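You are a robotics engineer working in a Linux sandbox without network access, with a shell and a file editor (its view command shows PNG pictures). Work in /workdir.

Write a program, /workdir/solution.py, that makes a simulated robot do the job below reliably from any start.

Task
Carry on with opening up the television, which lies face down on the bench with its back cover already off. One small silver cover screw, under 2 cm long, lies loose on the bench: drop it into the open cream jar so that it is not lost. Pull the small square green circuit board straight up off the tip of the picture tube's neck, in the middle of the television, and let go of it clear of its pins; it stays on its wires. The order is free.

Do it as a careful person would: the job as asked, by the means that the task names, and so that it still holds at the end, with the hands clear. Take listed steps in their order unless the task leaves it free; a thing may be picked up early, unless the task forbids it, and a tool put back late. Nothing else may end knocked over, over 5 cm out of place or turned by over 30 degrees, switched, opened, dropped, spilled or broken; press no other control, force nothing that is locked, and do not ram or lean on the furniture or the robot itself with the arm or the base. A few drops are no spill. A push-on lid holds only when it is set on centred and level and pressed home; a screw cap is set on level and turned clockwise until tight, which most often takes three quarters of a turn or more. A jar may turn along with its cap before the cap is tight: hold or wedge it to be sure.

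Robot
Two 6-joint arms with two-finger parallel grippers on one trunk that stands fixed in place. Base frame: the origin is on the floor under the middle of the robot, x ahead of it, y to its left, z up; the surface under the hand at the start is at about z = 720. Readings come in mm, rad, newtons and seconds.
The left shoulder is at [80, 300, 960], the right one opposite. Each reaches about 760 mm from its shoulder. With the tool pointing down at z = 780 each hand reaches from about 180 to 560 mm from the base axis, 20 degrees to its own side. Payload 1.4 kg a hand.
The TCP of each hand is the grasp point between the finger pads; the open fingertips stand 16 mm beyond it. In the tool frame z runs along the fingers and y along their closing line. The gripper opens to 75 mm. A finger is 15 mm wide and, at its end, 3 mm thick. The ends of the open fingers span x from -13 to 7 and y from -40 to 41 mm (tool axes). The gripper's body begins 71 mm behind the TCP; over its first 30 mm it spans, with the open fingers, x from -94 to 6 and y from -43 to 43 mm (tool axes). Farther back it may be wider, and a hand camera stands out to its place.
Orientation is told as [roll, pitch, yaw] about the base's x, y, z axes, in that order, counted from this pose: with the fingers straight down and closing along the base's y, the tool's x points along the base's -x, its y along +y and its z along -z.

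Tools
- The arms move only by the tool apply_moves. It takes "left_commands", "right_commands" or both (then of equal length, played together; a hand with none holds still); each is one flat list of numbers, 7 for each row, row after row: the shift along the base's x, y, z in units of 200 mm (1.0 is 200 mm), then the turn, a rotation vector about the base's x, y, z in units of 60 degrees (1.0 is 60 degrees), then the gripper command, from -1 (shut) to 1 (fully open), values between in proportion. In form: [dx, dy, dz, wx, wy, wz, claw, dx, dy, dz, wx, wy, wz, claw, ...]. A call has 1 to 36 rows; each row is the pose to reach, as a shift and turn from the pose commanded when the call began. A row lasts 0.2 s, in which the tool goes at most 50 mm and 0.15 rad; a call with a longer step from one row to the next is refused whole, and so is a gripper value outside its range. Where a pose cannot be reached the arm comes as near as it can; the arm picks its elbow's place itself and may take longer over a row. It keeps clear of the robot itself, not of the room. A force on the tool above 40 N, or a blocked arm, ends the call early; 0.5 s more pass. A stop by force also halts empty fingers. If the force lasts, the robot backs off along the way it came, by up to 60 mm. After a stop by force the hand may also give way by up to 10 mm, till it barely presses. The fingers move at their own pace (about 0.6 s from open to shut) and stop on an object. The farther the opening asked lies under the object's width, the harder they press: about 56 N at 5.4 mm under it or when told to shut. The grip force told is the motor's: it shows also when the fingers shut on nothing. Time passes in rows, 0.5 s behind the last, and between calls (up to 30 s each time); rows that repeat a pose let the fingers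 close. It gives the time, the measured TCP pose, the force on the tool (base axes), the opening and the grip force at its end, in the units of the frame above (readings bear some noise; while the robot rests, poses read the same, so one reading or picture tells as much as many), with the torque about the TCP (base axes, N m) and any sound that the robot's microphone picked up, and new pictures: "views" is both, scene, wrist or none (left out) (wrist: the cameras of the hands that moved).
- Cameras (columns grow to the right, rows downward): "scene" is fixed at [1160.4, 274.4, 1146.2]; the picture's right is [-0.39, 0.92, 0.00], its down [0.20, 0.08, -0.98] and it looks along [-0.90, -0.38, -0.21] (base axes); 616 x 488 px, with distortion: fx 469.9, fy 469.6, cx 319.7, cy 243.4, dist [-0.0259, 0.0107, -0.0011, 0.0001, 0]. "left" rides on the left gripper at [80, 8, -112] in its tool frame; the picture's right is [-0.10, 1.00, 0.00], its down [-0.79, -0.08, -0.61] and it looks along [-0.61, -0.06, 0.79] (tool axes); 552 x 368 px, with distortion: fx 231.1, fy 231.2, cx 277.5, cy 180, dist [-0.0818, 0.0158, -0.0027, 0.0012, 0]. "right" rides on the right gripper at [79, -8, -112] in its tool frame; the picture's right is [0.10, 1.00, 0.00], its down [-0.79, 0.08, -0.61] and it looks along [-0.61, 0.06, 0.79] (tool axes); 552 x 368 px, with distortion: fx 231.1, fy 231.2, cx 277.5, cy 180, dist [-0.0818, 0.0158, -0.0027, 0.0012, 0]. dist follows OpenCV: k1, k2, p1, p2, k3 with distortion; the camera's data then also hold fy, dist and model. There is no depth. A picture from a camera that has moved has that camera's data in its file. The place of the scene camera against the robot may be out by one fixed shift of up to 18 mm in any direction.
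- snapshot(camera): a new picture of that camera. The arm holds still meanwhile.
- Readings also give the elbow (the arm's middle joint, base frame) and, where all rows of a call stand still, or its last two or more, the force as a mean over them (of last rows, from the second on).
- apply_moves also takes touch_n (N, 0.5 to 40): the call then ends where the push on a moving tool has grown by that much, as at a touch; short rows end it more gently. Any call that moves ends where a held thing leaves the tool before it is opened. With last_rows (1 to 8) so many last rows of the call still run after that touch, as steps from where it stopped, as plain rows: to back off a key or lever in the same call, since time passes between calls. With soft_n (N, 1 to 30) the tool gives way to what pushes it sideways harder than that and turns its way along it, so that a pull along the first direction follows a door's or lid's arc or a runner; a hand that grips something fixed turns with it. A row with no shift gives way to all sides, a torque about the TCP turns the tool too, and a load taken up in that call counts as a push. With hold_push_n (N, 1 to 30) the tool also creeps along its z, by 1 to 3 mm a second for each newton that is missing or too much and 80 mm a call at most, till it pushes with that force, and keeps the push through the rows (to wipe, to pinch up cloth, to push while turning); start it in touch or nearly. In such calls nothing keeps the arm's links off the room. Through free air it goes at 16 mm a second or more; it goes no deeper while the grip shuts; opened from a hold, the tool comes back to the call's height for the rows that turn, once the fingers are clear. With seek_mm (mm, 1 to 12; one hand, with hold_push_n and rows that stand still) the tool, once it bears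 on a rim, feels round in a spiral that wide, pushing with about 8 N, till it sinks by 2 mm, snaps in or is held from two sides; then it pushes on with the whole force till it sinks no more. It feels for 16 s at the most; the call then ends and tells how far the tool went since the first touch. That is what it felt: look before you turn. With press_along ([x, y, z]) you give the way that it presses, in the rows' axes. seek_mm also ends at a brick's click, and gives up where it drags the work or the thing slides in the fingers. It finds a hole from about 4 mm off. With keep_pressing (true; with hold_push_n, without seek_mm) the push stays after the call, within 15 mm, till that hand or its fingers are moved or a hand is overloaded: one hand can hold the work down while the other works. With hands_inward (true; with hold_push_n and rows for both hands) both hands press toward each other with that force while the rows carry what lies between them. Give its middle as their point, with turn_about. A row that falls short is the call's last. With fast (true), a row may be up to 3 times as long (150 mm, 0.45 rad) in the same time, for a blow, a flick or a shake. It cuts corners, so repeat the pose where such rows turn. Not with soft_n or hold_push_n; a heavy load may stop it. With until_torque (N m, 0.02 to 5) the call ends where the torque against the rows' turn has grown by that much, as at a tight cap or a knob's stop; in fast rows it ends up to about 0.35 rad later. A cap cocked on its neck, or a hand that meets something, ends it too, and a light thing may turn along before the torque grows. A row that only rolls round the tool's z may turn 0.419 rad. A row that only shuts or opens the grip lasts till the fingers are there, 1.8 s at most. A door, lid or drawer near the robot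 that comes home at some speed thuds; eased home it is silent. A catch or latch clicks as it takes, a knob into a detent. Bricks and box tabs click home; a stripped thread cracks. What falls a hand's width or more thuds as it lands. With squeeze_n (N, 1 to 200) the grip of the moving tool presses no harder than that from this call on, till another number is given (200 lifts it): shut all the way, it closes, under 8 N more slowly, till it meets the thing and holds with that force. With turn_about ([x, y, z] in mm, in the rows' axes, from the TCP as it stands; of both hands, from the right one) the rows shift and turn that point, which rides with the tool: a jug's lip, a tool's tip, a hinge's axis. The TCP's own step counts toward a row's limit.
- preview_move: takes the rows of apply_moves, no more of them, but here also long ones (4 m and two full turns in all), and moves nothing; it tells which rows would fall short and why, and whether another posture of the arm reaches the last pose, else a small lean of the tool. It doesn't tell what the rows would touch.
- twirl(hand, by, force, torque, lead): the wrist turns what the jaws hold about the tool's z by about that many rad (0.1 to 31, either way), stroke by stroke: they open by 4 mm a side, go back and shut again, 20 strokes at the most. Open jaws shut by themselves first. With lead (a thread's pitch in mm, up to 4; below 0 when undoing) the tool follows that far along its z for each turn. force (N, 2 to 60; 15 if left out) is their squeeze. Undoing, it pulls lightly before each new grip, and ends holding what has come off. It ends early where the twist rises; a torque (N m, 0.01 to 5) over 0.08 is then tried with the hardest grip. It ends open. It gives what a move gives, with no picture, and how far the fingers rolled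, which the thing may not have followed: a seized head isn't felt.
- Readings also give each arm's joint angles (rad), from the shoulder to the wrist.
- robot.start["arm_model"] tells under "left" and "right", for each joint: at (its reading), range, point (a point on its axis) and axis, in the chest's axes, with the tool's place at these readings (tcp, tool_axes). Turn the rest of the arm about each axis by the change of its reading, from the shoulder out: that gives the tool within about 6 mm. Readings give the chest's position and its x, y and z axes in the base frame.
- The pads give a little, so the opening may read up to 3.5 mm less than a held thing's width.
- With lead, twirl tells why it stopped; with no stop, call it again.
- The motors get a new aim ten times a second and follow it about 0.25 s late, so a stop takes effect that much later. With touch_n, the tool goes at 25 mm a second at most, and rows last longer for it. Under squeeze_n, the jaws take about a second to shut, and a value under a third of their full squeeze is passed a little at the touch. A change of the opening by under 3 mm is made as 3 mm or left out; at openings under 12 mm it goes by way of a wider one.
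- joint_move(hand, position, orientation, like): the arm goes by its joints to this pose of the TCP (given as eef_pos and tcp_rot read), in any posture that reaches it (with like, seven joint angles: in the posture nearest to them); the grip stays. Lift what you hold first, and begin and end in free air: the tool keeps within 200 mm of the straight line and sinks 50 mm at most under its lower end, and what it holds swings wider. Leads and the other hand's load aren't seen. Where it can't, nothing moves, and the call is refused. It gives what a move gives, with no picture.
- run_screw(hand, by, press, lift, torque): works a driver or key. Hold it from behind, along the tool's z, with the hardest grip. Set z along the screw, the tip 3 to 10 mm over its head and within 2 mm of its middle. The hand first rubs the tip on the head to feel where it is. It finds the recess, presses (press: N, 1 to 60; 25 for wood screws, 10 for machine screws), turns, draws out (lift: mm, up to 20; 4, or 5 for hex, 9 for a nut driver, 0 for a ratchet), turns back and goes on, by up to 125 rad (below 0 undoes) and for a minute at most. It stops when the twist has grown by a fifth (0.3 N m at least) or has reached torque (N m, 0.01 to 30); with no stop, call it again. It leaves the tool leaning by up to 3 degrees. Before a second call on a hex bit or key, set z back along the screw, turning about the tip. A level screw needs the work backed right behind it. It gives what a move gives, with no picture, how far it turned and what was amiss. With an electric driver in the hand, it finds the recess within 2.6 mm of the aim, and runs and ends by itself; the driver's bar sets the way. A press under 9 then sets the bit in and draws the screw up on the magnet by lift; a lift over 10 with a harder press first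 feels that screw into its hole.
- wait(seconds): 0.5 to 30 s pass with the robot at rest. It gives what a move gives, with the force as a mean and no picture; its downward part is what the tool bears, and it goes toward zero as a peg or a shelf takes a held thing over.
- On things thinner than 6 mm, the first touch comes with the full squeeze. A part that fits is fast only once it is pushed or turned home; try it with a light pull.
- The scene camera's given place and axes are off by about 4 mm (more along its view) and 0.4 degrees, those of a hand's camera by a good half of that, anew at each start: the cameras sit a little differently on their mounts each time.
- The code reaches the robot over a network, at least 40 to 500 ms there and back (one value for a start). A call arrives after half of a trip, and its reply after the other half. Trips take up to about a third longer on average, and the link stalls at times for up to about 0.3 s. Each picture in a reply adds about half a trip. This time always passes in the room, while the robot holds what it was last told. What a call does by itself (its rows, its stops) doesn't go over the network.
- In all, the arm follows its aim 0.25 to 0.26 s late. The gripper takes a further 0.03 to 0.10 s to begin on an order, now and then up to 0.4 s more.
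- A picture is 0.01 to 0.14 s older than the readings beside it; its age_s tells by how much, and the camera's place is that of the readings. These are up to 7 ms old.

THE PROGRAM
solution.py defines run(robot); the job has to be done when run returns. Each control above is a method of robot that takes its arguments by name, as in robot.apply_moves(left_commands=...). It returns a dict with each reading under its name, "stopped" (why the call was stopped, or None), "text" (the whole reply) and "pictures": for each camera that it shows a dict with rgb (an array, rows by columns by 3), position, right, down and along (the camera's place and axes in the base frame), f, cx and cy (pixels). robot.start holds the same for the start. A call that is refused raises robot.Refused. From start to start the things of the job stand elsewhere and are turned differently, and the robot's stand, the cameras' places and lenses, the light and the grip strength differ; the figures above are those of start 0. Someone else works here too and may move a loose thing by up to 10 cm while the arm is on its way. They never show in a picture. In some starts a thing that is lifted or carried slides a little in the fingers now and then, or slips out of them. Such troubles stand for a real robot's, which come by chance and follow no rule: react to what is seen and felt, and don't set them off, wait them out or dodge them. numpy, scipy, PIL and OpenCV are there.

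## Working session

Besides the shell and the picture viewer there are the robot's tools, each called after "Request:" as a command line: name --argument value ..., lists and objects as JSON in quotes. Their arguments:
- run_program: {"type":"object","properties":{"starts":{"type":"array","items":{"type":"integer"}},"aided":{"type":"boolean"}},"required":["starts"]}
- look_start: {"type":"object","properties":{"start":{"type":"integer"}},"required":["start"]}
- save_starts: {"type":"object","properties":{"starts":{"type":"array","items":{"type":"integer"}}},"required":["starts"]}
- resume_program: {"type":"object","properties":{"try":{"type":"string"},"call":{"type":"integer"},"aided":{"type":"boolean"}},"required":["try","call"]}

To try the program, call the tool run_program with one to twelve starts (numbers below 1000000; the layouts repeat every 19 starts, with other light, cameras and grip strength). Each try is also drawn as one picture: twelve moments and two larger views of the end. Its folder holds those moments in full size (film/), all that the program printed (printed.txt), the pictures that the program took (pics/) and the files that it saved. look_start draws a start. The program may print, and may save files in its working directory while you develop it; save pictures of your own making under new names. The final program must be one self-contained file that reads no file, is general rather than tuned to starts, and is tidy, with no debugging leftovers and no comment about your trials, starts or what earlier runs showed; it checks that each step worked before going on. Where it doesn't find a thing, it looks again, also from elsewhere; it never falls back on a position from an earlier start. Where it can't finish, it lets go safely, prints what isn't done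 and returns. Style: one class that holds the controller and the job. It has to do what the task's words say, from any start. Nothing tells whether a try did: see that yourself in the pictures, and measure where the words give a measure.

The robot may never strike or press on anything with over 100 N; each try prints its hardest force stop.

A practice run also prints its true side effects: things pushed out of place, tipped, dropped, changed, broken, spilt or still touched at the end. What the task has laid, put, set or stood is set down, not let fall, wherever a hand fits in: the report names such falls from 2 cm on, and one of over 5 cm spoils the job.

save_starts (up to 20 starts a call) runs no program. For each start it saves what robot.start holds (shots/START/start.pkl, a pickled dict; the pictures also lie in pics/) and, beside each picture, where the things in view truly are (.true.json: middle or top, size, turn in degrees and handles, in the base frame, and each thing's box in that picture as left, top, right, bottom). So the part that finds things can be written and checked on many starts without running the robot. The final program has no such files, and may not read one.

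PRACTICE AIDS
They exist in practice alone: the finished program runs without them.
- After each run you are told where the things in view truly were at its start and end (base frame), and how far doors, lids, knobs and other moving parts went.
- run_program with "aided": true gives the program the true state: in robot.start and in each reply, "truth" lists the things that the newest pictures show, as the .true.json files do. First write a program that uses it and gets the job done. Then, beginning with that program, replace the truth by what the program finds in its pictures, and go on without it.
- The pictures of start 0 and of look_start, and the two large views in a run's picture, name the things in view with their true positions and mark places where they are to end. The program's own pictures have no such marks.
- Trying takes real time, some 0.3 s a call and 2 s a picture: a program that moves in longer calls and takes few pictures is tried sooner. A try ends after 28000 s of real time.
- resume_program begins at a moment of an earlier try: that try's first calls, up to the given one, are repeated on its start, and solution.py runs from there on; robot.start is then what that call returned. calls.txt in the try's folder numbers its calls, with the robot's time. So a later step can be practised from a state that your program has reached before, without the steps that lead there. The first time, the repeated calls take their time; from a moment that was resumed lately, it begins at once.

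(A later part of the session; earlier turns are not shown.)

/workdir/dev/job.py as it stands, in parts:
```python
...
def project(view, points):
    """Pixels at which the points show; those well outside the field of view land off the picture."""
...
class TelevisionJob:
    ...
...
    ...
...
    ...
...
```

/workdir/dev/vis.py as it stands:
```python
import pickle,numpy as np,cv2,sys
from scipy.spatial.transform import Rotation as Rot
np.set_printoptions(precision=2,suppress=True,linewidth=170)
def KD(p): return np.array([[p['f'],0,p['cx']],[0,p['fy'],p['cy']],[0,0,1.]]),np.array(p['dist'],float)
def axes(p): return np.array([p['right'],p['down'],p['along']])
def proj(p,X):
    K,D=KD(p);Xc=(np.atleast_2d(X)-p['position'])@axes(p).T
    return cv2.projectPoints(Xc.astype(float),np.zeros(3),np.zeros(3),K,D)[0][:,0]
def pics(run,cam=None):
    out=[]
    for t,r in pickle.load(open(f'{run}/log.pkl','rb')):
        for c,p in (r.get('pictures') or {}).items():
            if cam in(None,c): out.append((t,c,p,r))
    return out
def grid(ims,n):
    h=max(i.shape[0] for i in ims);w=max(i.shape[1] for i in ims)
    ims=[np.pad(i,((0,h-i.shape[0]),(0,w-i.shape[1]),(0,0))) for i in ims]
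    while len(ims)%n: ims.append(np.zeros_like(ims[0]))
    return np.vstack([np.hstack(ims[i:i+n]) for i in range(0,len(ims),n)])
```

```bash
                self.rise(arm, arm.bench + JAR_HEIGHT + 55)
                if for_good and self.holds_screw():
                    self.put_screw_back()
            if for_good:
                self.go_to_lookout(arm, LOOKOUTS[arm.name][0])
        except (RuntimeError, self.robot.Refused) as trouble:
            print(f"{arm.name} hand, withdrawing: {trouble}")

    # Cameras and the fit of what they saw

    def look(self, arm):
        picture = self.robot.snapshot(camera=arm.name)["pictures"][arm.name]
        view = SimpleNamespace(
            rgb=picture["rgb"], grey=picture["rgb"].mean(2), dist=np.array(picture["dist"], float),
            lens=np.array([[picture["f"], 0, picture["cx"]], [0, picture["fy"], picture["cy"]], [0, 0, 1.0]]),
            angles=self.angles(arm))
        if self.gap(arm) > FULL_GAP - 0.5:
            self.calibrate_eye(arm, view)
        return self.place_view(arm, view)

    def place_view(self, arm, view):
        tcp, view.tool = self.forward(arm, view.angles + arm.offsets)[:2]
        view.origin, view.axes = tcp + view.tool @ (arm.nominal_eye + arm.eye_shift), arm.eye_axes @ view.tool.T
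        return view

    @staticmethod
    def calibrate_eye(arm, view):
        """Find where the camera sits on the hand, from the dark open fingers against the brightest backdrop."""
        arm.backdrop = np.maximum(arm.backdrop, view.grey)
        shares = [(side, (i + 0.5) / count) for side, count in enumerate((8, 4, 2, 6, 8)) for i in range(count)]
        spans = np.diff(FINGER_OUTLINE, axis=0)
        points = np.array([FINGER_OUTLINE[side] + share * spans[side] for side, share in shares])
        tangents = unit(spans[[side for side, _ in shares]])
        points, tangents = np.r_[points, points * [1, -1, 1]], np.r_[tangents, tangents * [-1, 1, -1]]
        eye = SimpleNamespace(origin=arm.nominal_eye, axes=arm.eye_axes, lens=view.lens, dist=view.dist)
        image = np.log(cv2.GaussianBlur(arm.backdrop, (0, 0), 0.7) + 10)
        shift, share = fit_outline(image, lambda p: seen_edges(eye, points - p, tangents),
                                   np.full(3, 4.0), (9, 5, 3, 2), 0.15)
        if share > 0.6:
            arm.eye_shift = shift

    def record(self, arm, thing, view, found):
        """Add a sighting to a thing and refit. A sighting that doesn't agree begins a new thing, as it has moved."""
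        offset = view.tool.T @ (found.position - view.origin)
        sighting = SimpleNamespace(angles=view.angles, ray=unit(offset), range=np.linalg.norm(offset),
                                   doubt=found.doubt, up=None if found.up is None else view.tool.T @ found.up)
        if thing is not None:
            before = self.refit(arm)
            thing.height, thing.sightings = found.height, thing.sightings + [sighting]
            if self.refit(arm) - before > 20:
                thing.sightings.pop()
                thing = None
        if thing is None:
            thing = SimpleNamespace(position=found.position, height=found.height, sightings=[sighting])
            arm.things.append(thing)
            self.refit(arm)
        self.place_view(arm, view)
        thing.last_seen = view.origin + view.tool @ sighting.ray * np.linalg.norm(thing.position - view.origin)
        return thing

    def refit(self, arm):
        """Fit the joints' offsets, the bench's height and the things' places to all sightings; returns the cost."""
        def misfit(values):
            offsets, bench = values[:6] * JOINT_DOUBT, values[6]
            parts = [values[:6], [(bench - BENCH_Z) / 4]]
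            for thing, position in zip(arm.things, values[7:].reshape(-1, 3)):
                if thing.height is not None:
                    parts.append([(position[2] - bench - thing.height) / 1.5])
                for sighting in thing.sightings:
                    tcp, tool = self.forward(arm, sighting.angles + offsets)[:2]
                    offset = tool.T @ (position - tcp) - arm.nominal_eye - arm.eye_shift
                    parts += [(unit(offset) - sighting.ray) / np.radians(0.4),
                              [np.log(np.linalg.norm(offset) / sighting.range) / sighting.doubt]]
                    if sighting.up is not None:
                        parts.append((tool @ sighting.up)[:2] / np.radians(1.2))
            return np.concatenate(parts)

        fit = least_squares(misfit, np.r_[arm.offsets / JOINT_DOUBT, arm.bench, *[t.position for t in arm.things]],
                            x_scale="jac", ftol=1e-4)
        arm.offsets, arm.bench = fit.x[:6] * JOINT_DOUBT, fit.x[6]
        for thing, position in zip(arm.things, fit.x[7:].reshape(-1, 3)):
            thing.position = position
        return fit.cost

    # The neck board

    @staticmethod
    def green_squares(view):
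        """Middle and heading of each green patch, taken as a level square of the board's size."""
        red, green, blue = cv2.GaussianBlur(view.rgb.astype(np.float32), (0, 0), 1.0).transpose(2, 0, 1)
        mask = ((np.minimum(green - red, 1.5 * (green - blue)) > 0.1 * green + 3) & (green > 35)).astype(np.uint8)
        mask = cv2.morphologyEx(mask, cv2.MORPH_OPEN, np.ones((3, 3), np.uint8))
        mask = cv2.morphologyEx(mask, cv2.MORPH_CLOSE, np.ones((5, 5), np.uint8))
        for contour in cv2.findContours(mask, cv2.RETR_EXTERNAL, cv2.CHAIN_APPROX_SIMPLE)[0]:
            hull = cv2.convexHull(contour)
            corners = rays(view, hull)
            if cv2.contourArea(hull) > 150 and corners[:, 2].max() < -0.1:
                middle, sides, angle = cv2.minAreaRect((corners[:, :2] / -corners[:, 2:]).astype(np.float32))
                depth = np.sqrt(BOARD_SIZE.prod() / np.prod(sides))
                yield view.origin + depth * np.array([*middle, -1]), (angle + 45) % 90 - 45

    @staticmethod
    def fit_board(view, middle, heading):
        rgb = cv2.GaussianBlur(view.rgb.astype(np.float32), (0, 0), 0.7)
        greenness = rgb[..., 1] - rgb[..., 0] + 0.12 * np.minimum(rgb[..., 1], 130)
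        run, one = np.linspace(-0.9, 0.9, 19), np.ones(19)
        border = np.r_[np.c_[one, run], np.c_[-one, run], np.c_[run, one], np.c_[run, -one]] * BOARD_SIZE / 2
        tangents = np.repeat([[0, 1], [0, 1], [1, 0], [1, 0]], 19, axis=0)

        def frame(p):
            return rotation(np.radians(p[3:])) @ yawed(heading)

        def outline(p):
            plane = frame(p)[:, :2].T
            return seen_edges(view, middle + p[:3] + border @ plane, tangents @ plane, middle + p[:3])

        p, share = fit_outline(greenness, outline, np.array([100, 100, 100, 8, 8, 50.0]), (8, 5, 3, 2), 4)
        return SimpleNamespace(position=middle + p[:3], up=frame(p)[:, 2], heading=heading_of(frame(p)[:, 0]),
                               height=None, doubt=0.012, share=share)

    def sight_board(self, board=None):
        """Look for the board high above the bench, near where it was if that is known."""
        view = self.look(self.right)
        guesses = list(self.green_squares(view)) + ([(board.last_seen, board.heading)] if board else [])
        fits = [self.fit_board(view, *guess) for guess in guesses if 150 < guess[0][2] - BENCH_Z < 400]
        fits = [fit for fit in fits if fit.share > 0.65 and fit.up[2] > 0.85
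                and (board is None or np.linalg.norm(fit.position - board.position) < 45)]
        if not fits:
            return None
        found = max(fits, key=lambda fit: fit.share)
        edge = view.tool.T @ yawed(found.heading)[:, 0]
        board = self.record(self.right, board, view, found)
        board.heading = heading_of(view.tool @ edge)
        return board

    def hover_over_board(self, board, offset):
        position = board.last_seen + yawed(board.heading) @ offset
        for pitch in (38, 43, 48, 53):
            frame = hand_frame(board.heading, pitch)
            if self.inverse(self.right, position + yawed(board.heading) @ [8, 0, 0], frame) is not None:
                break
        self.move(self.right, position, frame)

    def remove_board(self):
        board = self.find_board()
        if board is not None:
            self.take_board(board)
            self.pull_board()
            self.lay_board_aside()
            if self.find_board() is not None:
                raise RuntimeError("the board is still on the neck")

    def find_board(self):
        """The board on the tube's neck; None once it has been pulled and the neck shows bare."""
        if self.board_pulled:
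            self.hover_over_board(self.seat, [-40, 0, 85])
            return self.sight_board(self.seat)
        for lookout in LOOKOUTS["right"]:
            self.go_to_lookout(self.right, lookout)
            board = self.sight_board()
            if board is not None:
                return board
        raise RuntimeError("the board is not to be seen")

    def take_board(self, board):
        """Come down over the board, looking on the way, and grip it by its side edges."""
        arm, sightings = self.right, 0
        for offset in ([-50, 25, 90], [-30, -20, 75], [-10, 0, 55]):
            self.hover_over_board(board, offset)
            seen = self.sight_board(board)
            board, sightings = seen or board, sightings + (seen is not None)
        if sightings < 2:
            raise RuntimeError("the board doesn't show clearly from near")
        if not self.board_pulled:
            self.seat = board
        self.hover_over_board(board, [0, 0, 32])
        if self.lower(arm, np.zeros(3), board.last_seen - 4 * UP, 9.0) > 6:
            raise RuntimeError("the fingers don't get down beside the board")
        self.grip(arm, 0)
        self.check_board_held()

    def check_board_held(self):
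        if not BOARD_SIZE.min() - 8 < self.gap(self.right) < BOARD_SIZE.max() + 7:
            raise RuntimeError("the board is not in the fingers")

    def pull_board(self):
        """Pull upward a little harder at a time, till the hand comes up with the board."""
        arm = self.right
        start = self.pose(arm)[0][2]
        for _ in range(18):
            self.shift(arm, 8 * UP, pace=3.0)
            self.board_pulled |= "pop" in self.readings["text"]
            self.check_board_held()
            if self.pose(arm)[0][2] - start > 18:
                self.board_pulled = True
                self.rise(arm, start + 50, pace=10.0)
                return
        raise RuntimeError("the board doesn't come off")

    def lay_board_aside(self):
        """Set the board on the back of the tube beside the neck, within the length of its wires."""
        arm = self.right
        spot = self.seat.position + yawed(self.seat.heading) @ [20, 128, 0]
        tcp, tool = self.pose(arm)
        for height in (tcp[2], spot[2] - 65):
            self.check_board_held()
            self.move(arm, np.r_[spot[:2], height], tool, pace=18.0)
        self.check_board_held()
        self.lower(arm, np.zeros(3), spot - 140 * UP, 5.0)
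        self.grip(arm, FULL_GAP)
        self.rise(arm, spot[2] + 60)

    # The jar

    @staticmethod
    def bright_ring(view, height):
        """The place at this height where a bright ring of the mouth's size best surrounds a darker inside."""
        xs, ys = np.arange(150, 850, 2.0), np.arange(-200, 600, 2.0)
        grid = np.stack(np.meshgrid(xs, ys, [height], indexing="ij"), -1).reshape(-1, 3)
        pixels = project(view, grid).reshape(len(xs), len(ys), 2).astype(np.float32)
        light = np.log(cv2.GaussianBlur(view.grey, (0, 0), 0.7) + 15).astype(np.float32)
        plan = cv2.remap(light, pixels, None, cv2.INTER_LINEAR, borderValue=np.nan)
        shown, plan = np.isfinite(plan), np.nan_to_num(plan, nan=4)
        rim = np.where(shown, cv2.dilate(plan, np.ones((3, 3))), 0)
        inside = np.where(shown, cv2.GaussianBlur(plan, (0, 0), 1), 9)
        spokes = np.array([[np.cos(a), np.sin(a)] for a in np.arange(24) * np.pi / 12])

        def at(image, offset):
            return np.roll(image, tuple(np.round(-offset / 2).astype(int)), (0, 1))

        score = np.max([np.mean([np.clip(at(rim, spoke * radius) - at(inside, spoke * radius * 0.73) - 0.1, -0.3, 0.4)
                                 for spoke in spokes], axis=0) for radius in (26, 28, 30, 32, 34)], axis=0)
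        return grid[score.argmax()], score.max()

    def sight_jar(self, view):
        """Update the jar from this view; tells whether its mouth showed."""
        arm = self.left
        middle, score = self.bright_ring(view, arm.bench + JAR_HEIGHT)
        if score < 0.3:
            return False
        angles = np.arange(48) * np.pi / 24
        spokes = np.c_[np.cos(angles), np.sin(angles), 0 * angles]

        def tilt(p):
            return rotation(np.radians([p[3], p[4], 0]))

        def outline(p):
            ring = spokes @ tilt(p).T
            pixels, inward = seen_edges(view, middle + p[:3] + MOUTH_RADIUS * ring, np.cross(UP, ring), middle + p[:3])
            return pixels, -inward

        scale = view.lens[0, 0] / np.linalg.norm(middle - view.origin)
        p, share = fit_outline(np.log(cv2.GaussianBlur(view.grey, (0, 0), 0.7) + 15), outline,
                               np.array([50, 50, 50, 8, 8.0]), np.maximum(2, scale * np.array([7, 4, 2.5])), 0.08)
        if share < 0.8 or abs(p[2]) > 35:
            return False
        found = SimpleNamespace(position=middle + p[:3], up=tilt(p)[:, 2], height=JAR_HEIGHT, doubt=0.015)
        self.jar = self.record(arm, self.jar, view, found)
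        return True

    def find_jar(self):
        for lookout in LOOKOUTS["left"]:
            self.go_to_lookout(self.left, lookout)
            if self.sight_jar(self.look(self.left)):
                return
        raise RuntimeError("the jar is not to be seen")

    def hover_over_jar(self, height):
        arm = self.left
        position = self.jar.last_seen + height * UP
        outward = unit((position - arm.pivots[0]) * [1, 1, 0])
        for pitch in (22, 28, 34, 40, 46):
            frame = hand_frame(heading_of(outward), pitch)
            if self.inverse(arm, position + 15 * outward, frame) is not None:
                break
        self.move(arm, position - frame @ PINCH, frame, pace=22.0)

    # The screw

    def dark_specks(self, view):
        """Places of small dark things that lie alone on a plain, light patch of the bench, the clearest first."""
        light = np.log(cv2.GaussianBlur(view.grey, (0, 0), 0.8) + 12).astype(np.float32)
        specks = []
        for nearest, farthest in ((90, 170), (170, 260), (260, 380), (380, 520)):
            scale = view.lens[0, 0] / np.sqrt(nearest * farthest)
            ground = np.log(cv2.medianBlur(view.grey.astype(np.uint8), 2 * int(10 * scale) + 5) + 12.0)
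            dark = cv2.GaussianBlur(ground - light, (0, 0), 1.8 * scale)
            rows, columns = np.nonzero((dark > 0.04) & (dark == cv2.dilate(dark, np.ones((int(16 * scale) + 1,) * 2))))
            if not len(rows):
                continue
            for row, column, ray in zip(rows, columns, rays(view, np.c_[columns, rows])):
                distance = (self.left.bench + 6 - view.origin[2]) / min(ray[2], -1e-3)
                if not nearest <= distance < farthest or min(row, column) < 6:
                    continue
                angles, radii = np.meshgrid(np.arange(24) * np.pi / 12, np.array([16, 19, 22]) * scale)
                ring = map_coordinates(light, [row + radii * np.sin(angles), column + radii * np.cos(angles)],
                                       order=1, mode="nearest").ravel()
                slopes = np.c_[np.ones(ring.size), np.cos(angles).ravel(), np.sin(angles).ravel()]
                clutter = np.std(ring - slopes @ np.linalg.lstsq(slopes, ring, rcond=None)[0])
                clarity = min(dark[row, column], 0.3) / (clutter + 0.02)
                if clarity > 1.2 and ring.mean() > np.log(55):
                    specks.append((clarity, view.origin + ray * distance))
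        return [position for _, position in sorted(specks, key=lambda speck: -speck[0])]

    def fit_screw(self, view, place):
        """Fit the picture of a screw, standing on its tip or lying, to what shows at this place."""
        distance, ray = np.linalg.norm(place - view.origin), unit(place - view.origin)
        scale, middle = view.lens[0, 0] / distance, project(view, place)[0]
        rows, columns = np.nonzero(np.hypot(*(np.indices(view.grey.shape).T - middle[::-1]).T) < 17 * scale + 3)
        shade = np.log(view.grey + 12) - np.log(cv2.medianBlur(view.grey.astype(np.uint8), 2 * int(10 * scale) + 5) + 12.0)
        shade = shade[rows, columns]
        downward = unit(ray * ray[2] - UP)
        plane = np.array([downward, np.cross(ray, downward)])
        directions = rays(view, np.c_[columns, rows])
        flat = directions / (directions @ ray)[:, None] @ plane.T * distance
        ground = np.c_[np.ones(len(flat)), flat / 20]

        def axis(angle, lying):
            shown = np.array([np.cos(angle), np.sin(angle)]) @ plane
            return unit(shown - ray * shown[2] / ray[2]) if lying else UP

        def misfit(p, lying):
            cosine = abs(axis(p[2], lying) @ ray)
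            sine = np.sqrt(1 - cosine ** 2)
            along, across = ((flat - p[:2]) @ rotation(UP * p[2])[:2, :2] / np.exp(p[3])).T
            along = along + SCREW_LENGTH / 2 * sine
            over_head, depth = along - 1.8 * sine, np.hypot(HEAD_RADIUS * cosine, 1.9 * sine)
            level = np.hypot(over_head / depth, across / HEAD_RADIUS) + 1e-6
            to_head = (level - 1) * level / (np.hypot(over_head / depth ** 2, across / HEAD_RADIUS ** 2) + 1e-6)
            to_shank = np.hypot(along - np.clip(along, 2 * sine, (SCREW_LENGTH - SHANK_RADIUS) * sine), across)
            head, shank = 0.5 - 0.5 * erf(np.array([to_head, to_shank - SHANK_RADIUS]) * scale / np.exp(p[4]) / 1.41)
            glint = np.exp(-2 * ((over_head + 1.3 * sine) / depth) ** 2 - (across / 3.1) ** 2)
            parts = np.c_[shank * (1 - head), head, head * over_head / depth, glint, ground]
            return np.r_[shade - parts @ np.linalg.lstsq(parts, shade, rcond=None)[0],
                         0.3 * p[2] * (not lying), 0.5 * p[3], 0.1 * p[4]]

        weights = np.maximum(-shade - 0.3 * -shade.min(), 0) + 1e-9
        centre = np.average(flat, axis=0, weights=weights)
        longest = np.radians(heading_of(np.linalg.eigh(np.cov(flat.T, aweights=weights))[1][:, 1]))
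        fits = [(least_squares(misfit, [*centre, angle, 0, 0], args=(lying,), x_scale=[1, 1, 0.1, 0.1, 0.3],
                               max_nfev=20, ftol=1e-4), lying)
                for angle, lying in ((0, False), (longest, True), (longest + np.pi, True))]
        fit, lying = min(fits, key=lambda pair: pair[0].cost)
        total = np.sum((shade - ground @ np.linalg.lstsq(ground, shade, rcond=None)[0]) ** 2)
        size = np.exp(fit.x[3])
        return SimpleNamespace(position=view.origin + (ray * distance + fit.x[:2] @ plane) / size, size=size,
                               place=place + fit.x[:2] @ plane, match=1 - 2 * fit.cost / total, up=None, doubt=0.12,
                               heading=heading_of(axis(fit.x[2], True)) if lying else None,
                               height=3.0 if lying else SCREW_LENGTH / 2, costs=[2*f[0].cost/total for f in fits])

    def screws_in(self, view, near=None, within=0):
        """What looks like a screw in this view, the best match first."""
        specks = self.dark_specks(view)
        if near is not None:
            sight = unit(near - view.origin)
            specks = [speck for speck in specks if np.linalg.norm(np.cross(speck - near, sight)) < within]
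        fits = [self.fit_screw(view, speck) for speck in specks[:4]]
        return sorted((fit for fit in fits if fit.match > 0.5 and 0.7 < fit.size < 1.35), key=lambda fit: -fit.match)

    def sight_screw(self, screw, near, within):
        view = self.look(self.left)
        fits = self.screws_in(view, near, within)
        if not fits:
            return None
        screw = self.record(self.left, screw, view, fits[0])
        screw.heading = fits[0].heading
        return screw

    def clearance(self, position, frame):
        """How far the hand at this pose keeps from the jar and from the television's case."""
        balls, radii = position + HAND_BALLS[:, :3] @ frame.T, HAND_BALLS[:, 3]
        beside = np.linalg.norm((balls - self.jar.position)[:, :2], axis=1) - JAR_RADIUS
        distances = np.hypot(np.maximum(beside, 0), np.maximum(balls[:, 2] - self.jar.position[2], 0))
        if self.seat is not None:
            beyond = np.abs((balls - self.seat.position) @ yawed(self.seat.heading))[:, :2] - TV_HALF_SIZE
            beyond = np.c_[beyond, balls[:, 2] - BENCH_Z - TV_CASE_HEIGHT]
            distances = np.minimum(distances, np.linalg.norm(np.maximum(beyond, 0), axis=1))
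        return np.min(distances - radii)

    def plan_pickup(self, place, lie):
        """Heading and pitch that reach the screw well clear of its neighbours, along it if it lies."""
        arm = self.left
        outward = unit((place - arm.pivots[0]) * [1, 1, 0])
        plans = []
        for swing in range(-80, 81, 5):
            for pitch in (25, 30, 35, 40, 45, 50):
                heading = heading_of(outward) + swing
                frame = hand_frame(heading, pitch)
                tcp = np.r_[place[:2], arm.bench + 3] - frame @ PINCH
                askew = 0 if lie is None else abs((heading - lie + 90) % 180 - 90)
                room = self.clearance(tcp, frame)
                if room > 5:
                    plans.append((min(room, 35) - 0.4 * pitch - 0.05 * abs(swing) - 0.3 * askew, heading, pitch, tcp))
        for _, heading, pitch, tcp in sorted(plans, key=lambda plan: -plan[0]):
            frame = hand_frame(heading, pitch)
            if all(self.inverse(arm, tcp + 18 * outward + rise * UP, frame) is not None for rise in (0, 80)):
                return heading, frame
        raise RuntimeError("there is no clear way to the screw")

    def find_screw(self):
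        """Look over the bench, and check from near what could be the screw."""
        arm, suspects, cleared = self.left, [], []
        for count, lookout in enumerate(LOOKOUTS["left"], 1):
            self.go_to_lookout(arm, lookout)
            view = self.look(arm)
            self.sight_jar(view)
            suspects += self.screws_in(view)
            if count < 2 or self.jar is None:
                continue
            for suspect in sorted(suspects, key=lambda fit: -fit.match)[:2]:
                if all(np.linalg.norm(suspect.place - place) > 25 for place in cleared):
                    screw = self.inspect(suspect.place)
                    if screw is not None:
                        return screw
                    cleared.append(suspect.place)
            suspects = []
        raise RuntimeError("the screw is not to be seen" if self.jar else "the jar is not to be seen")

    def inspect(self, place):
        """The screw as seen from two sides at this place, or None."""
        arm, screw = self.left, None
        heading, frame = self.plan_pickup(place, None)
        for offset in ([-45, 35, 120], [-35, -35, 105]):
            self.move(arm, place + yawed(heading) @ offset, frame)
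            screw = self.sight_screw(screw, place, 45)
            if screw is None:
                return None
            place = screw.last_seen
        return screw

    def pick_screw(self, screw):
        arm = self.left
        heading, frame = self.plan_pickup(screw.position, screw.heading)
        self.move(arm, screw.last_seen + 105 * UP - yawed(heading) @ [20, 0, 0], frame)
        for height, opening in ((65, FULL_GAP), (28, 30)):
            arm.opening = opening
            self.move(arm, screw.last_seen + height * UP - frame @ PINCH, frame, pace=15.0)
            if self.sight_screw(screw, screw.last_seen, 15) is not screw:
                raise RuntimeError("the screw is no longer where it was")
        goal = screw.last_seen - UP * (2.5 if screw.heading is None else 4.0)
        if self.lower(arm, PINCH, goal, 5.0) > 9:
            raise RuntimeError("the fingers don't get down to the screw")
        self.pickup = self.pose(arm)
        self.grip(arm, 0)
        self.check_screw_held()
        self.rise(arm, arm.bench + JAR_HEIGHT + 55, pace=15.0)
        self.check_screw_held()

    def holds_screw(self):
        return self.left.opening == 0 and 1.0 < self.gap(self.left) < SCREW_LENGTH + 3

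    def check_screw_held(self):
        if not self.holds_screw():
            raise RuntimeError("the screw is not in the fingers")

    def drop_screw(self):
        """Let the screw go with the fingertips just inside the jar's mouth."""
        arm = self.left
        for _ in range(6):
            self.hover_over_jar(45)
            self.check_screw_held()
            aimed = self.jar.last_seen
            if not self.sight_jar(self.look(arm)):
                self.find_jar()
            elif np.linalg.norm(self.jar.last_seen - aimed) < 12:
                break
        else:
            raise RuntimeError("the hand doesn't get over the jar")
        if self.lower(arm, PINCH, self.jar.last_seen - 6 * UP, 14.0) > 6:
            raise RuntimeError("the fingers don't get into the jar")
        self.check_screw_held()
        self.grip(arm, self.gap(arm) + 12)
        self.rise(arm, self.jar.position[2] + 55)

    def put_screw_back(self):
        tcp, tool = self.pickup
        self.move(self.left, np.r_[tcp[:2], self.pose(self.left)[0][2]], tool)
        self.lower(self.left, np.zeros(3), tcp, 8.0)
        self.grip(self.left, 30)
        self.rise(self.left, self.left.bench + JAR_HEIGHT + 55)

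    def stow_screw(self):
        if not self.holds_screw():
            self.left.opening = FULL_GAP
            self.pick_screw(self.find_screw())
        self.drop_screw()


def run(robot):
    TelevisionJob(robot).run()
E
cat > t2.py <<'E'
from vis import pics,grid
import numpy as np,time,sys
from job import *
np.set_printoptions(precision=2,suppress=True,linewidth=170)
class Fake:
    Refused=KeyError
    def snapshot(s,camera): return {'pictures':{camera:s.p}}
for st in [1,2,4,5,7,9,12,14,15,17]:
    L=pics(f'../runs/004_start{st}');F=Fake();F.start=L[0][3];J=TelevisionJob(F)
    T={x['name']:np.array(x.get('centre',0)) for r in L for x in r[3]['truth']}
    b=None;sc=None;print('==',st);t0=time.time()
    for t,c,p,r in L:
        if t=='start' or c=='scene': continue
        F.p=p;J.readings.update(r)
        if c=='right':
            n=J.sight_board(b);print(' B',None if n is None else (n is b,n.last_seen-T['tube neck board']-[0,0,7],round(n.heading,1)),end='');b=n or b
            if t=='board' and r['right_eef_pos'][2]<1040: print(J.right.eye_shift)
        else:
            v=J.look(J.left);ok=J.sight_jar(v)
            S=J.dark_specks(v);f=J.screws_in(v)
            print(' ',t,'jar',(J.jar.last_seen-T['cream plastic jar']-[0,0,42],len(J.left.things)) if ok else None,'n',len(S),[(round(np.linalg.norm(k.place-T['cover screw'])),round(float(k.match),2),round(float(k.size),2),k.heading and round(k.heading)) for k in f])
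    print(time.time()-t0)
E
python t2.py 2>&1 | sed 's/array//g; s/np.float64//g'
```

```text
== 1
 B (False, ([ 335.39,  326.33, -232.46]), (-28.2)) B None B None B None[ 0.64 -2.08 -1.18]
  survey jar (([-3.27,  5.32, -0.74]), 1) n 10 [(16, 0.92, 0.72, -24)]
  survey jar None n 14 [(326, 0.96, 0.83, None), (8, 0.87, 0.74, None), (182, 0.8, 1.06, None)]
  screw jar None n 16 [(191, 0.75, 1.21, None)]
  screw jar None n 25 [(196, 0.7, 0.85, None)]
  screw jar None n 24 [(10, 0.79, 1.09, None)]
  screw jar None n 16 []
  jar jar None n 16 [(324, 0.95, 0.91, None), (14, 0.92, 0.86, -39)]
  jar jar (([2.36, 1.76, 0.49]), 1) n 19 [(4, 0.91, 0.84, None), (319, 0.71, 0.83, 84)]
  jar jar (([2.49, 3.78, 0.99]), 1) n 21 [(8, 0.92, 0.85, None)]
7.938983917236328
== 2
 B (False, ([ 322.65,  274.08, -201.29]), (-31.0)) B None B None B None[ 1.25  2.09 -1.81]
  survey jar (([-9.86,  2.5 , -2.24]), 1) n 26 []
  survey jar None n 13 [(6, 0.93, 0.98, None), (80, 0.83, 1.26, 16)]
  screw jar None n 20 [(374, 0.82, 1.11, None), (44, 0.81, 0.82, None), (311, 0.76, 1.04, None)]
  screw jar None n 12 [(6, 0.85, 0.9, None)]
  screw jar None n 12 [(9, 0.79, 1.32, None), (1, 0.78, 1.29, None)]
  screw jar None n 4 [(9, 0.78, 1.02, None)]
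  jar jar (([-13.36,   6.26,  -0.96]), 1) n 16 [(18, 0.94, 0.93, None), (63, 0.84, 1.29, 15), (77, 0.61, 1.19, -23)]
  jar jar (([-8.61,  4.03,  0.48]), 1) n 17 [(9, 0.94, 1.01, None), (73, 0.78, 1.25, 12)]
  jar jar (([-7.52,  4.11,  1.08]), 1) n 27 [(5, 0.93, 1.04, None), (257, 0.65, 1.16, 102)]
6.52495265007019
== 4
 B (False, ([-12.53,   8.41,   2.16]), (-10.2)) B (True, ([-1.29,  4.25,  3.35]), (-11.6)) B (True, ([-11.11,  -0.11,   5.82]), (-12.8)) B (True, ([-10.76,   0.02,   6.7 ]), (-12.6))[-2.11 -3.15  1.17]
  survey jar (([ 3.33, -3.99, -0.71]), 1) n 16 []
  survey jar (([-0.38,  0.13,  0.28]), 1) n 13 [(4, 0.95, 0.79, None)]
  screw jar None n 25 [(316, 0.84, 0.7, -90)]
  screw jar None n 24 [(8, 0.79, 0.82, None), (318, 0.78, 0.97, 67)]
  screw jar None n 21 [(12, 0.85, 0.95, None), (5, 0.84, 0.94, None), (311, 0.78, 1.0, 65)]
  screw jar None n 16 [(309, 0.69, 1.0, -120)]
  jar jar (([-1.27,  4.04, -0.09]), 1) n 16 [(329, 0.94, 0.91, None), (5, 0.92, 0.71, None)]
  jar jar (([-2.3 ,  4.83,  0.2 ]), 1) n 22 [(7, 0.93, 0.82, None), (325, 0.83, 0.91, 52)]
  jar jar (([-1.9,  5.4,  2.5]), 1) n 26 [(8, 0.86, 0.99, None), (326, 0.76, 0.95, 57)]
6.201300859451294
== 5
 B (False, ([-6.61, -3.73, -0.39]), (-14.2)) B (True, ([-1.77,  6.97,  0.76]), (-12.0)) B (True, ([-0.95,  2.55,  0.32]), (-12.9)) B (True, ([ 0.3 ,  2.27, -0.62]), (-13.2))[-2.38  0.56  0.89]
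  survey jar (([ 7.1 , -1.11,  0.78]), 1) n 24 [(260, 0.67, 0.72, None)]
  survey jar (([8.65, 2.42, 1.32]), 1) n 13 [(10, 0.92, 0.83, None)]
  screw jar None n 14 [(145, 0.74, 0.8, None), (326, 0.68, 0.72, 49), (207, 0.5, 0.93, None)]
  screw jar None n 8 []
  screw jar None n 8 [(94, 0.83, 0.75, -113), (15, 0.74, 1.07, None)]
  screw jar None n 5 [(18, 0.72, 1.01, None)]
  jar jar (([7.45, 0.47, 1.73]), 1) n 14 [(7, 0.96, 0.85, None)]
  jar jar (([7.71, 1.89, 1.46]), 1) n 13 [(5, 0.95, 0.83, None)]
  jar jar (([8.11, 2.92, 1.72]), 1) n 23 [(7, 0.96, 0.81, None)]
7.372995138168335
== 7
 B (False, ([ 340.89,  296.8 , -227.75]), (-30.6)) B None B None B None[-0.87  2.64 -2.12]
  survey jar (([ 0.61,  3.83, -0.69]), 1) n 6 [(9, 0.94, 0.75, None)]
  survey jar None n 16 [(323, 0.94, 0.86, None), (6, 0.93, 0.8, None), (184, 0.73, 1.09, 121)]
  screw jar None n 29 [(330, 0.86, 0.78, -98)]
  screw jar None n 23 [(324, 0.87, 0.92, 78), (191, 0.75, 1.16, 132)]
  screw jar None n 16 [(82, 0.92, 1.29, None)]
  screw jar None n 8 []
  jar jar None n 13 [(8, 0.92, 0.8, None)]
  jar jar (([10.61,  3.62,  0.15]), 1) n 20 [(12, 0.91, 0.98, None), (323, 0.82, 0.95, None)]
  jar jar (([11.62,  2.85,  0.48]), 1) n 25 [(433, 0.66, 1.28, None)]
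6.091601371765137
== 9
 B (False, ([ 349.97,  273.74, -200.2 ]), (59.7)) B None B None B None[ 2.    1.73 -3.07]
  survey jar (([-0.7 ,  1.65, -0.42]), 1) n 17 [(414, 0.72, 1.26, -132)]
  survey jar None n 20 [(4, 0.91, 0.77, None)]
  screw jar None n 27 [(211, 0.78, 1.11, None), (297, 0.72, 1.22, -114)]
  screw jar None n 20 [(302, 0.8, 1.33, -114), (226, 0.65, 0.87, None), (8, 0.65, 0.94, 161)]
  screw jar None n 19 [(292, 0.81, 1.31, -108), (11, 0.77, 1.09, 159)]
  screw jar None n 10 [(23, 0.78, 1.14, None)]
  jar jar (([-2.51,  1.91,  0.16]), 1) n 28 [(4, 0.87, 0.75, 144)]
  jar jar (([-5.83,  0.  ,  0.78]), 1) n 29 [(7, 0.92, 0.8, None), (323, 0.79, 0.71, -95)]
  jar jar (([-6.89, -0.26,  2.67]), 1) n 31 [(320, 0.73, 0.85, -117), (458, 0.7, 1.19, None)]
5.9301183223724365
== 12
 B (False, ([-4.22,  3.68,  2.31]), (-12.5)) B (True, ([ 0.92, -1.45,  2.41]), (-13.6)) B (True, ([ 1.96, -1.89,  1.42]), (-13.6)) B (True, ([ 3.91, -1.38, -0.66]), (-13.6))[ 2.12  1.32 -3.27]
  survey jar (([-5.  , -2.52,  1.14]), 1) n 21 [(231, 0.63, 1.29, -165), (291, 0.55, 1.29, 89)]
  survey jar None n 18 [(11, 0.91, 0.78, None), (310, 0.85, 0.88, None)]
  screw jar None n 21 [(243, 0.53, 1.33, None)]
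  screw jar None n 17 [(4, 0.63, 0.97, 134)]
  screw jar None n 12 [(79, 0.81, 0.72, -95), (8, 0.72, 1.02, 130), (141, 0.58, 0.88, None)]
  screw jar None n 10 [(13, 0.74, 1.06, None)]
  jar jar None n 10 [(12, 0.91, 0.84, 160)]
  jar jar (([ 0.25, -0.8 ,  1.29]), 1) n 20 [(10, 0.87, 0.99, None)]
  jar jar (([-0.71, -1.08,  2.29]), 1) n 22 [(299, 0.58, 0.88, None)]
9.975295066833496
== 14
 B (False, ([ 352.64,  263.73, -184.52]), (56.7)) B None B None B None[0.07 1.21 0.58]
  survey jar (([ 4.78, -9.41, -0.93]), 1) n 9 [(483, 0.78, 0.78, -48), (223, 0.78, 0.98, None)]
  survey jar None n 18 [(17, 0.95, 0.99, None), (321, 0.93, 0.91, None)]
  screw jar None n 27 []
  screw jar None n 27 [(330, 0.94, 0.88, -79), (233, 0.73, 1.05, None)]
  screw jar None n 22 [(31, 0.82, 1.22, None)]
  screw jar None n 13 [(44, 0.89, 1.18, None)]
  jar jar None n 17 [(16, 0.93, 0.85, None), (323, 0.93, 0.91, None)]
  jar jar (([11.59, -9.99,  0.76]), 1) n 22 [(21, 0.94, 0.8, None), (319, 0.81, 0.9, -18)]
  jar jar (([11.31, -9.57,  0.92]), 1) n 29 [(25, 0.95, 0.88, None), (315, 0.74, 0.99, 3), (213, 0.7, 0.92, 65)]
5.890912055969238
== 15
 B (False, ([ 382.3 ,  230.27, -277.46]), (57.0)) B None B None B None[-5.31 -0.13  3.18]
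  survey jar (([11.45,  7.89, -1.32]), 1) n 11 [(12, 0.95, 0.93, None)]
  survey jar None n 16 [(17, 0.92, 0.77, None)]
  screw jar None n 23 []
  screw jar None n 20 [(224, 0.76, 0.91, None)]
  screw jar None n 29 [(29, 0.86, 0.97, None)]
  screw jar None n 19 [(39, 0.91, 1.06, None)]
  jar jar None n 19 [(346, 0.95, 0.93, None), (16, 0.92, 0.76, None)]
  jar jar (([16.42,  7.42,  0.54]), 1) n 25 [(20, 0.94, 0.81, None), (341, 0.89, 0.98, 51)]
  jar jar (([15.85,  6.66,  1.48]), 1) n 23 [(21, 0.93, 0.87, None), (302, 0.71, 0.71, None)]
6.9125895500183105
== 17
 B (False, ([ 1.88,  1.53, -0.83]), (-12.6)) B None B (True, ([13.51, -4.94,  0.54]), (-13.5)) B (True, ([11.77, -4.29,  0.28]), (-13.6))[-1.1  -1.24  1.63]
  survey jar (([ 6.88,  1.11, -0.49]), 1) n 13 [(314, 0.6, 0.97, -121)]
  survey jar None n 9 [(9, 0.94, 0.81, None)]
  screw jar None n 30 [(330, 0.88, 0.9, 74)]
  screw jar None n 23 [(17, 0.82, 0.86, None), (206, 0.74, 1.33, None)]
  screw jar None n 18 [(96, 0.91, 1.22, None), (25, 0.76, 1.15, None)]
  screw jar None n 12 []
  jar jar None n 10 [(12, 0.92, 0.8, 161)]
  jar jar (([9.11, 7.58, 0.56]), 1) n 25 [(17, 0.94, 0.92, None)]
  jar jar (([10.13, 10.18,  1.31]), 1) n 28 [(23, 0.87, 0.86, None)]
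8.801527976989746
```

```bash
cd /workdir/dev; cat > t3.py <<'E'
from vis import pics,grid
import numpy as np,time,sys
from job import *
class Fake:
    Refused=KeyError
    def snapshot(s,camera): return {'pictures':{camera:s.p}}
ims=[]
for st in [1,2,4,5,7,9,12,14,15,17]:
    L=pics(f'../runs/004_start{st}','left');F=Fake();F.start=pics(f'../runs/004_start{st}')[0][3];J=TelevisionJob(F)
    T={x['name']:np.array(x.get('centre',0)) for r in L for x in r[3]['truth']}
    row=[]
    for t,c,p,r in L[1:7]:
        F.p=p;J.readings.update(r);v=J.look(J.left);J.sight_jar(v)
        S=J.dark_specks(v)
        if len(row)<2 or len(row)==3:
            pass
        im=v.rgb[...,::-1].copy()
        for i,s in enumerate(S[:8]):
            q=project(v,s)[0].astype(int);cv2.circle(im,tuple(q),14,(0,0,255),1);cv2.putText(im,str(i),tuple(q+[12,0]),0,.45,(0,255,255),1)
        row.append(im[:230])
    if st in (1,5,7,14,15): ims+=[row[1],row[3],row[5]]
cv2.imwrite('a.png',grid(ims,3))
E
python t3.py
```

```text
(no output)
```

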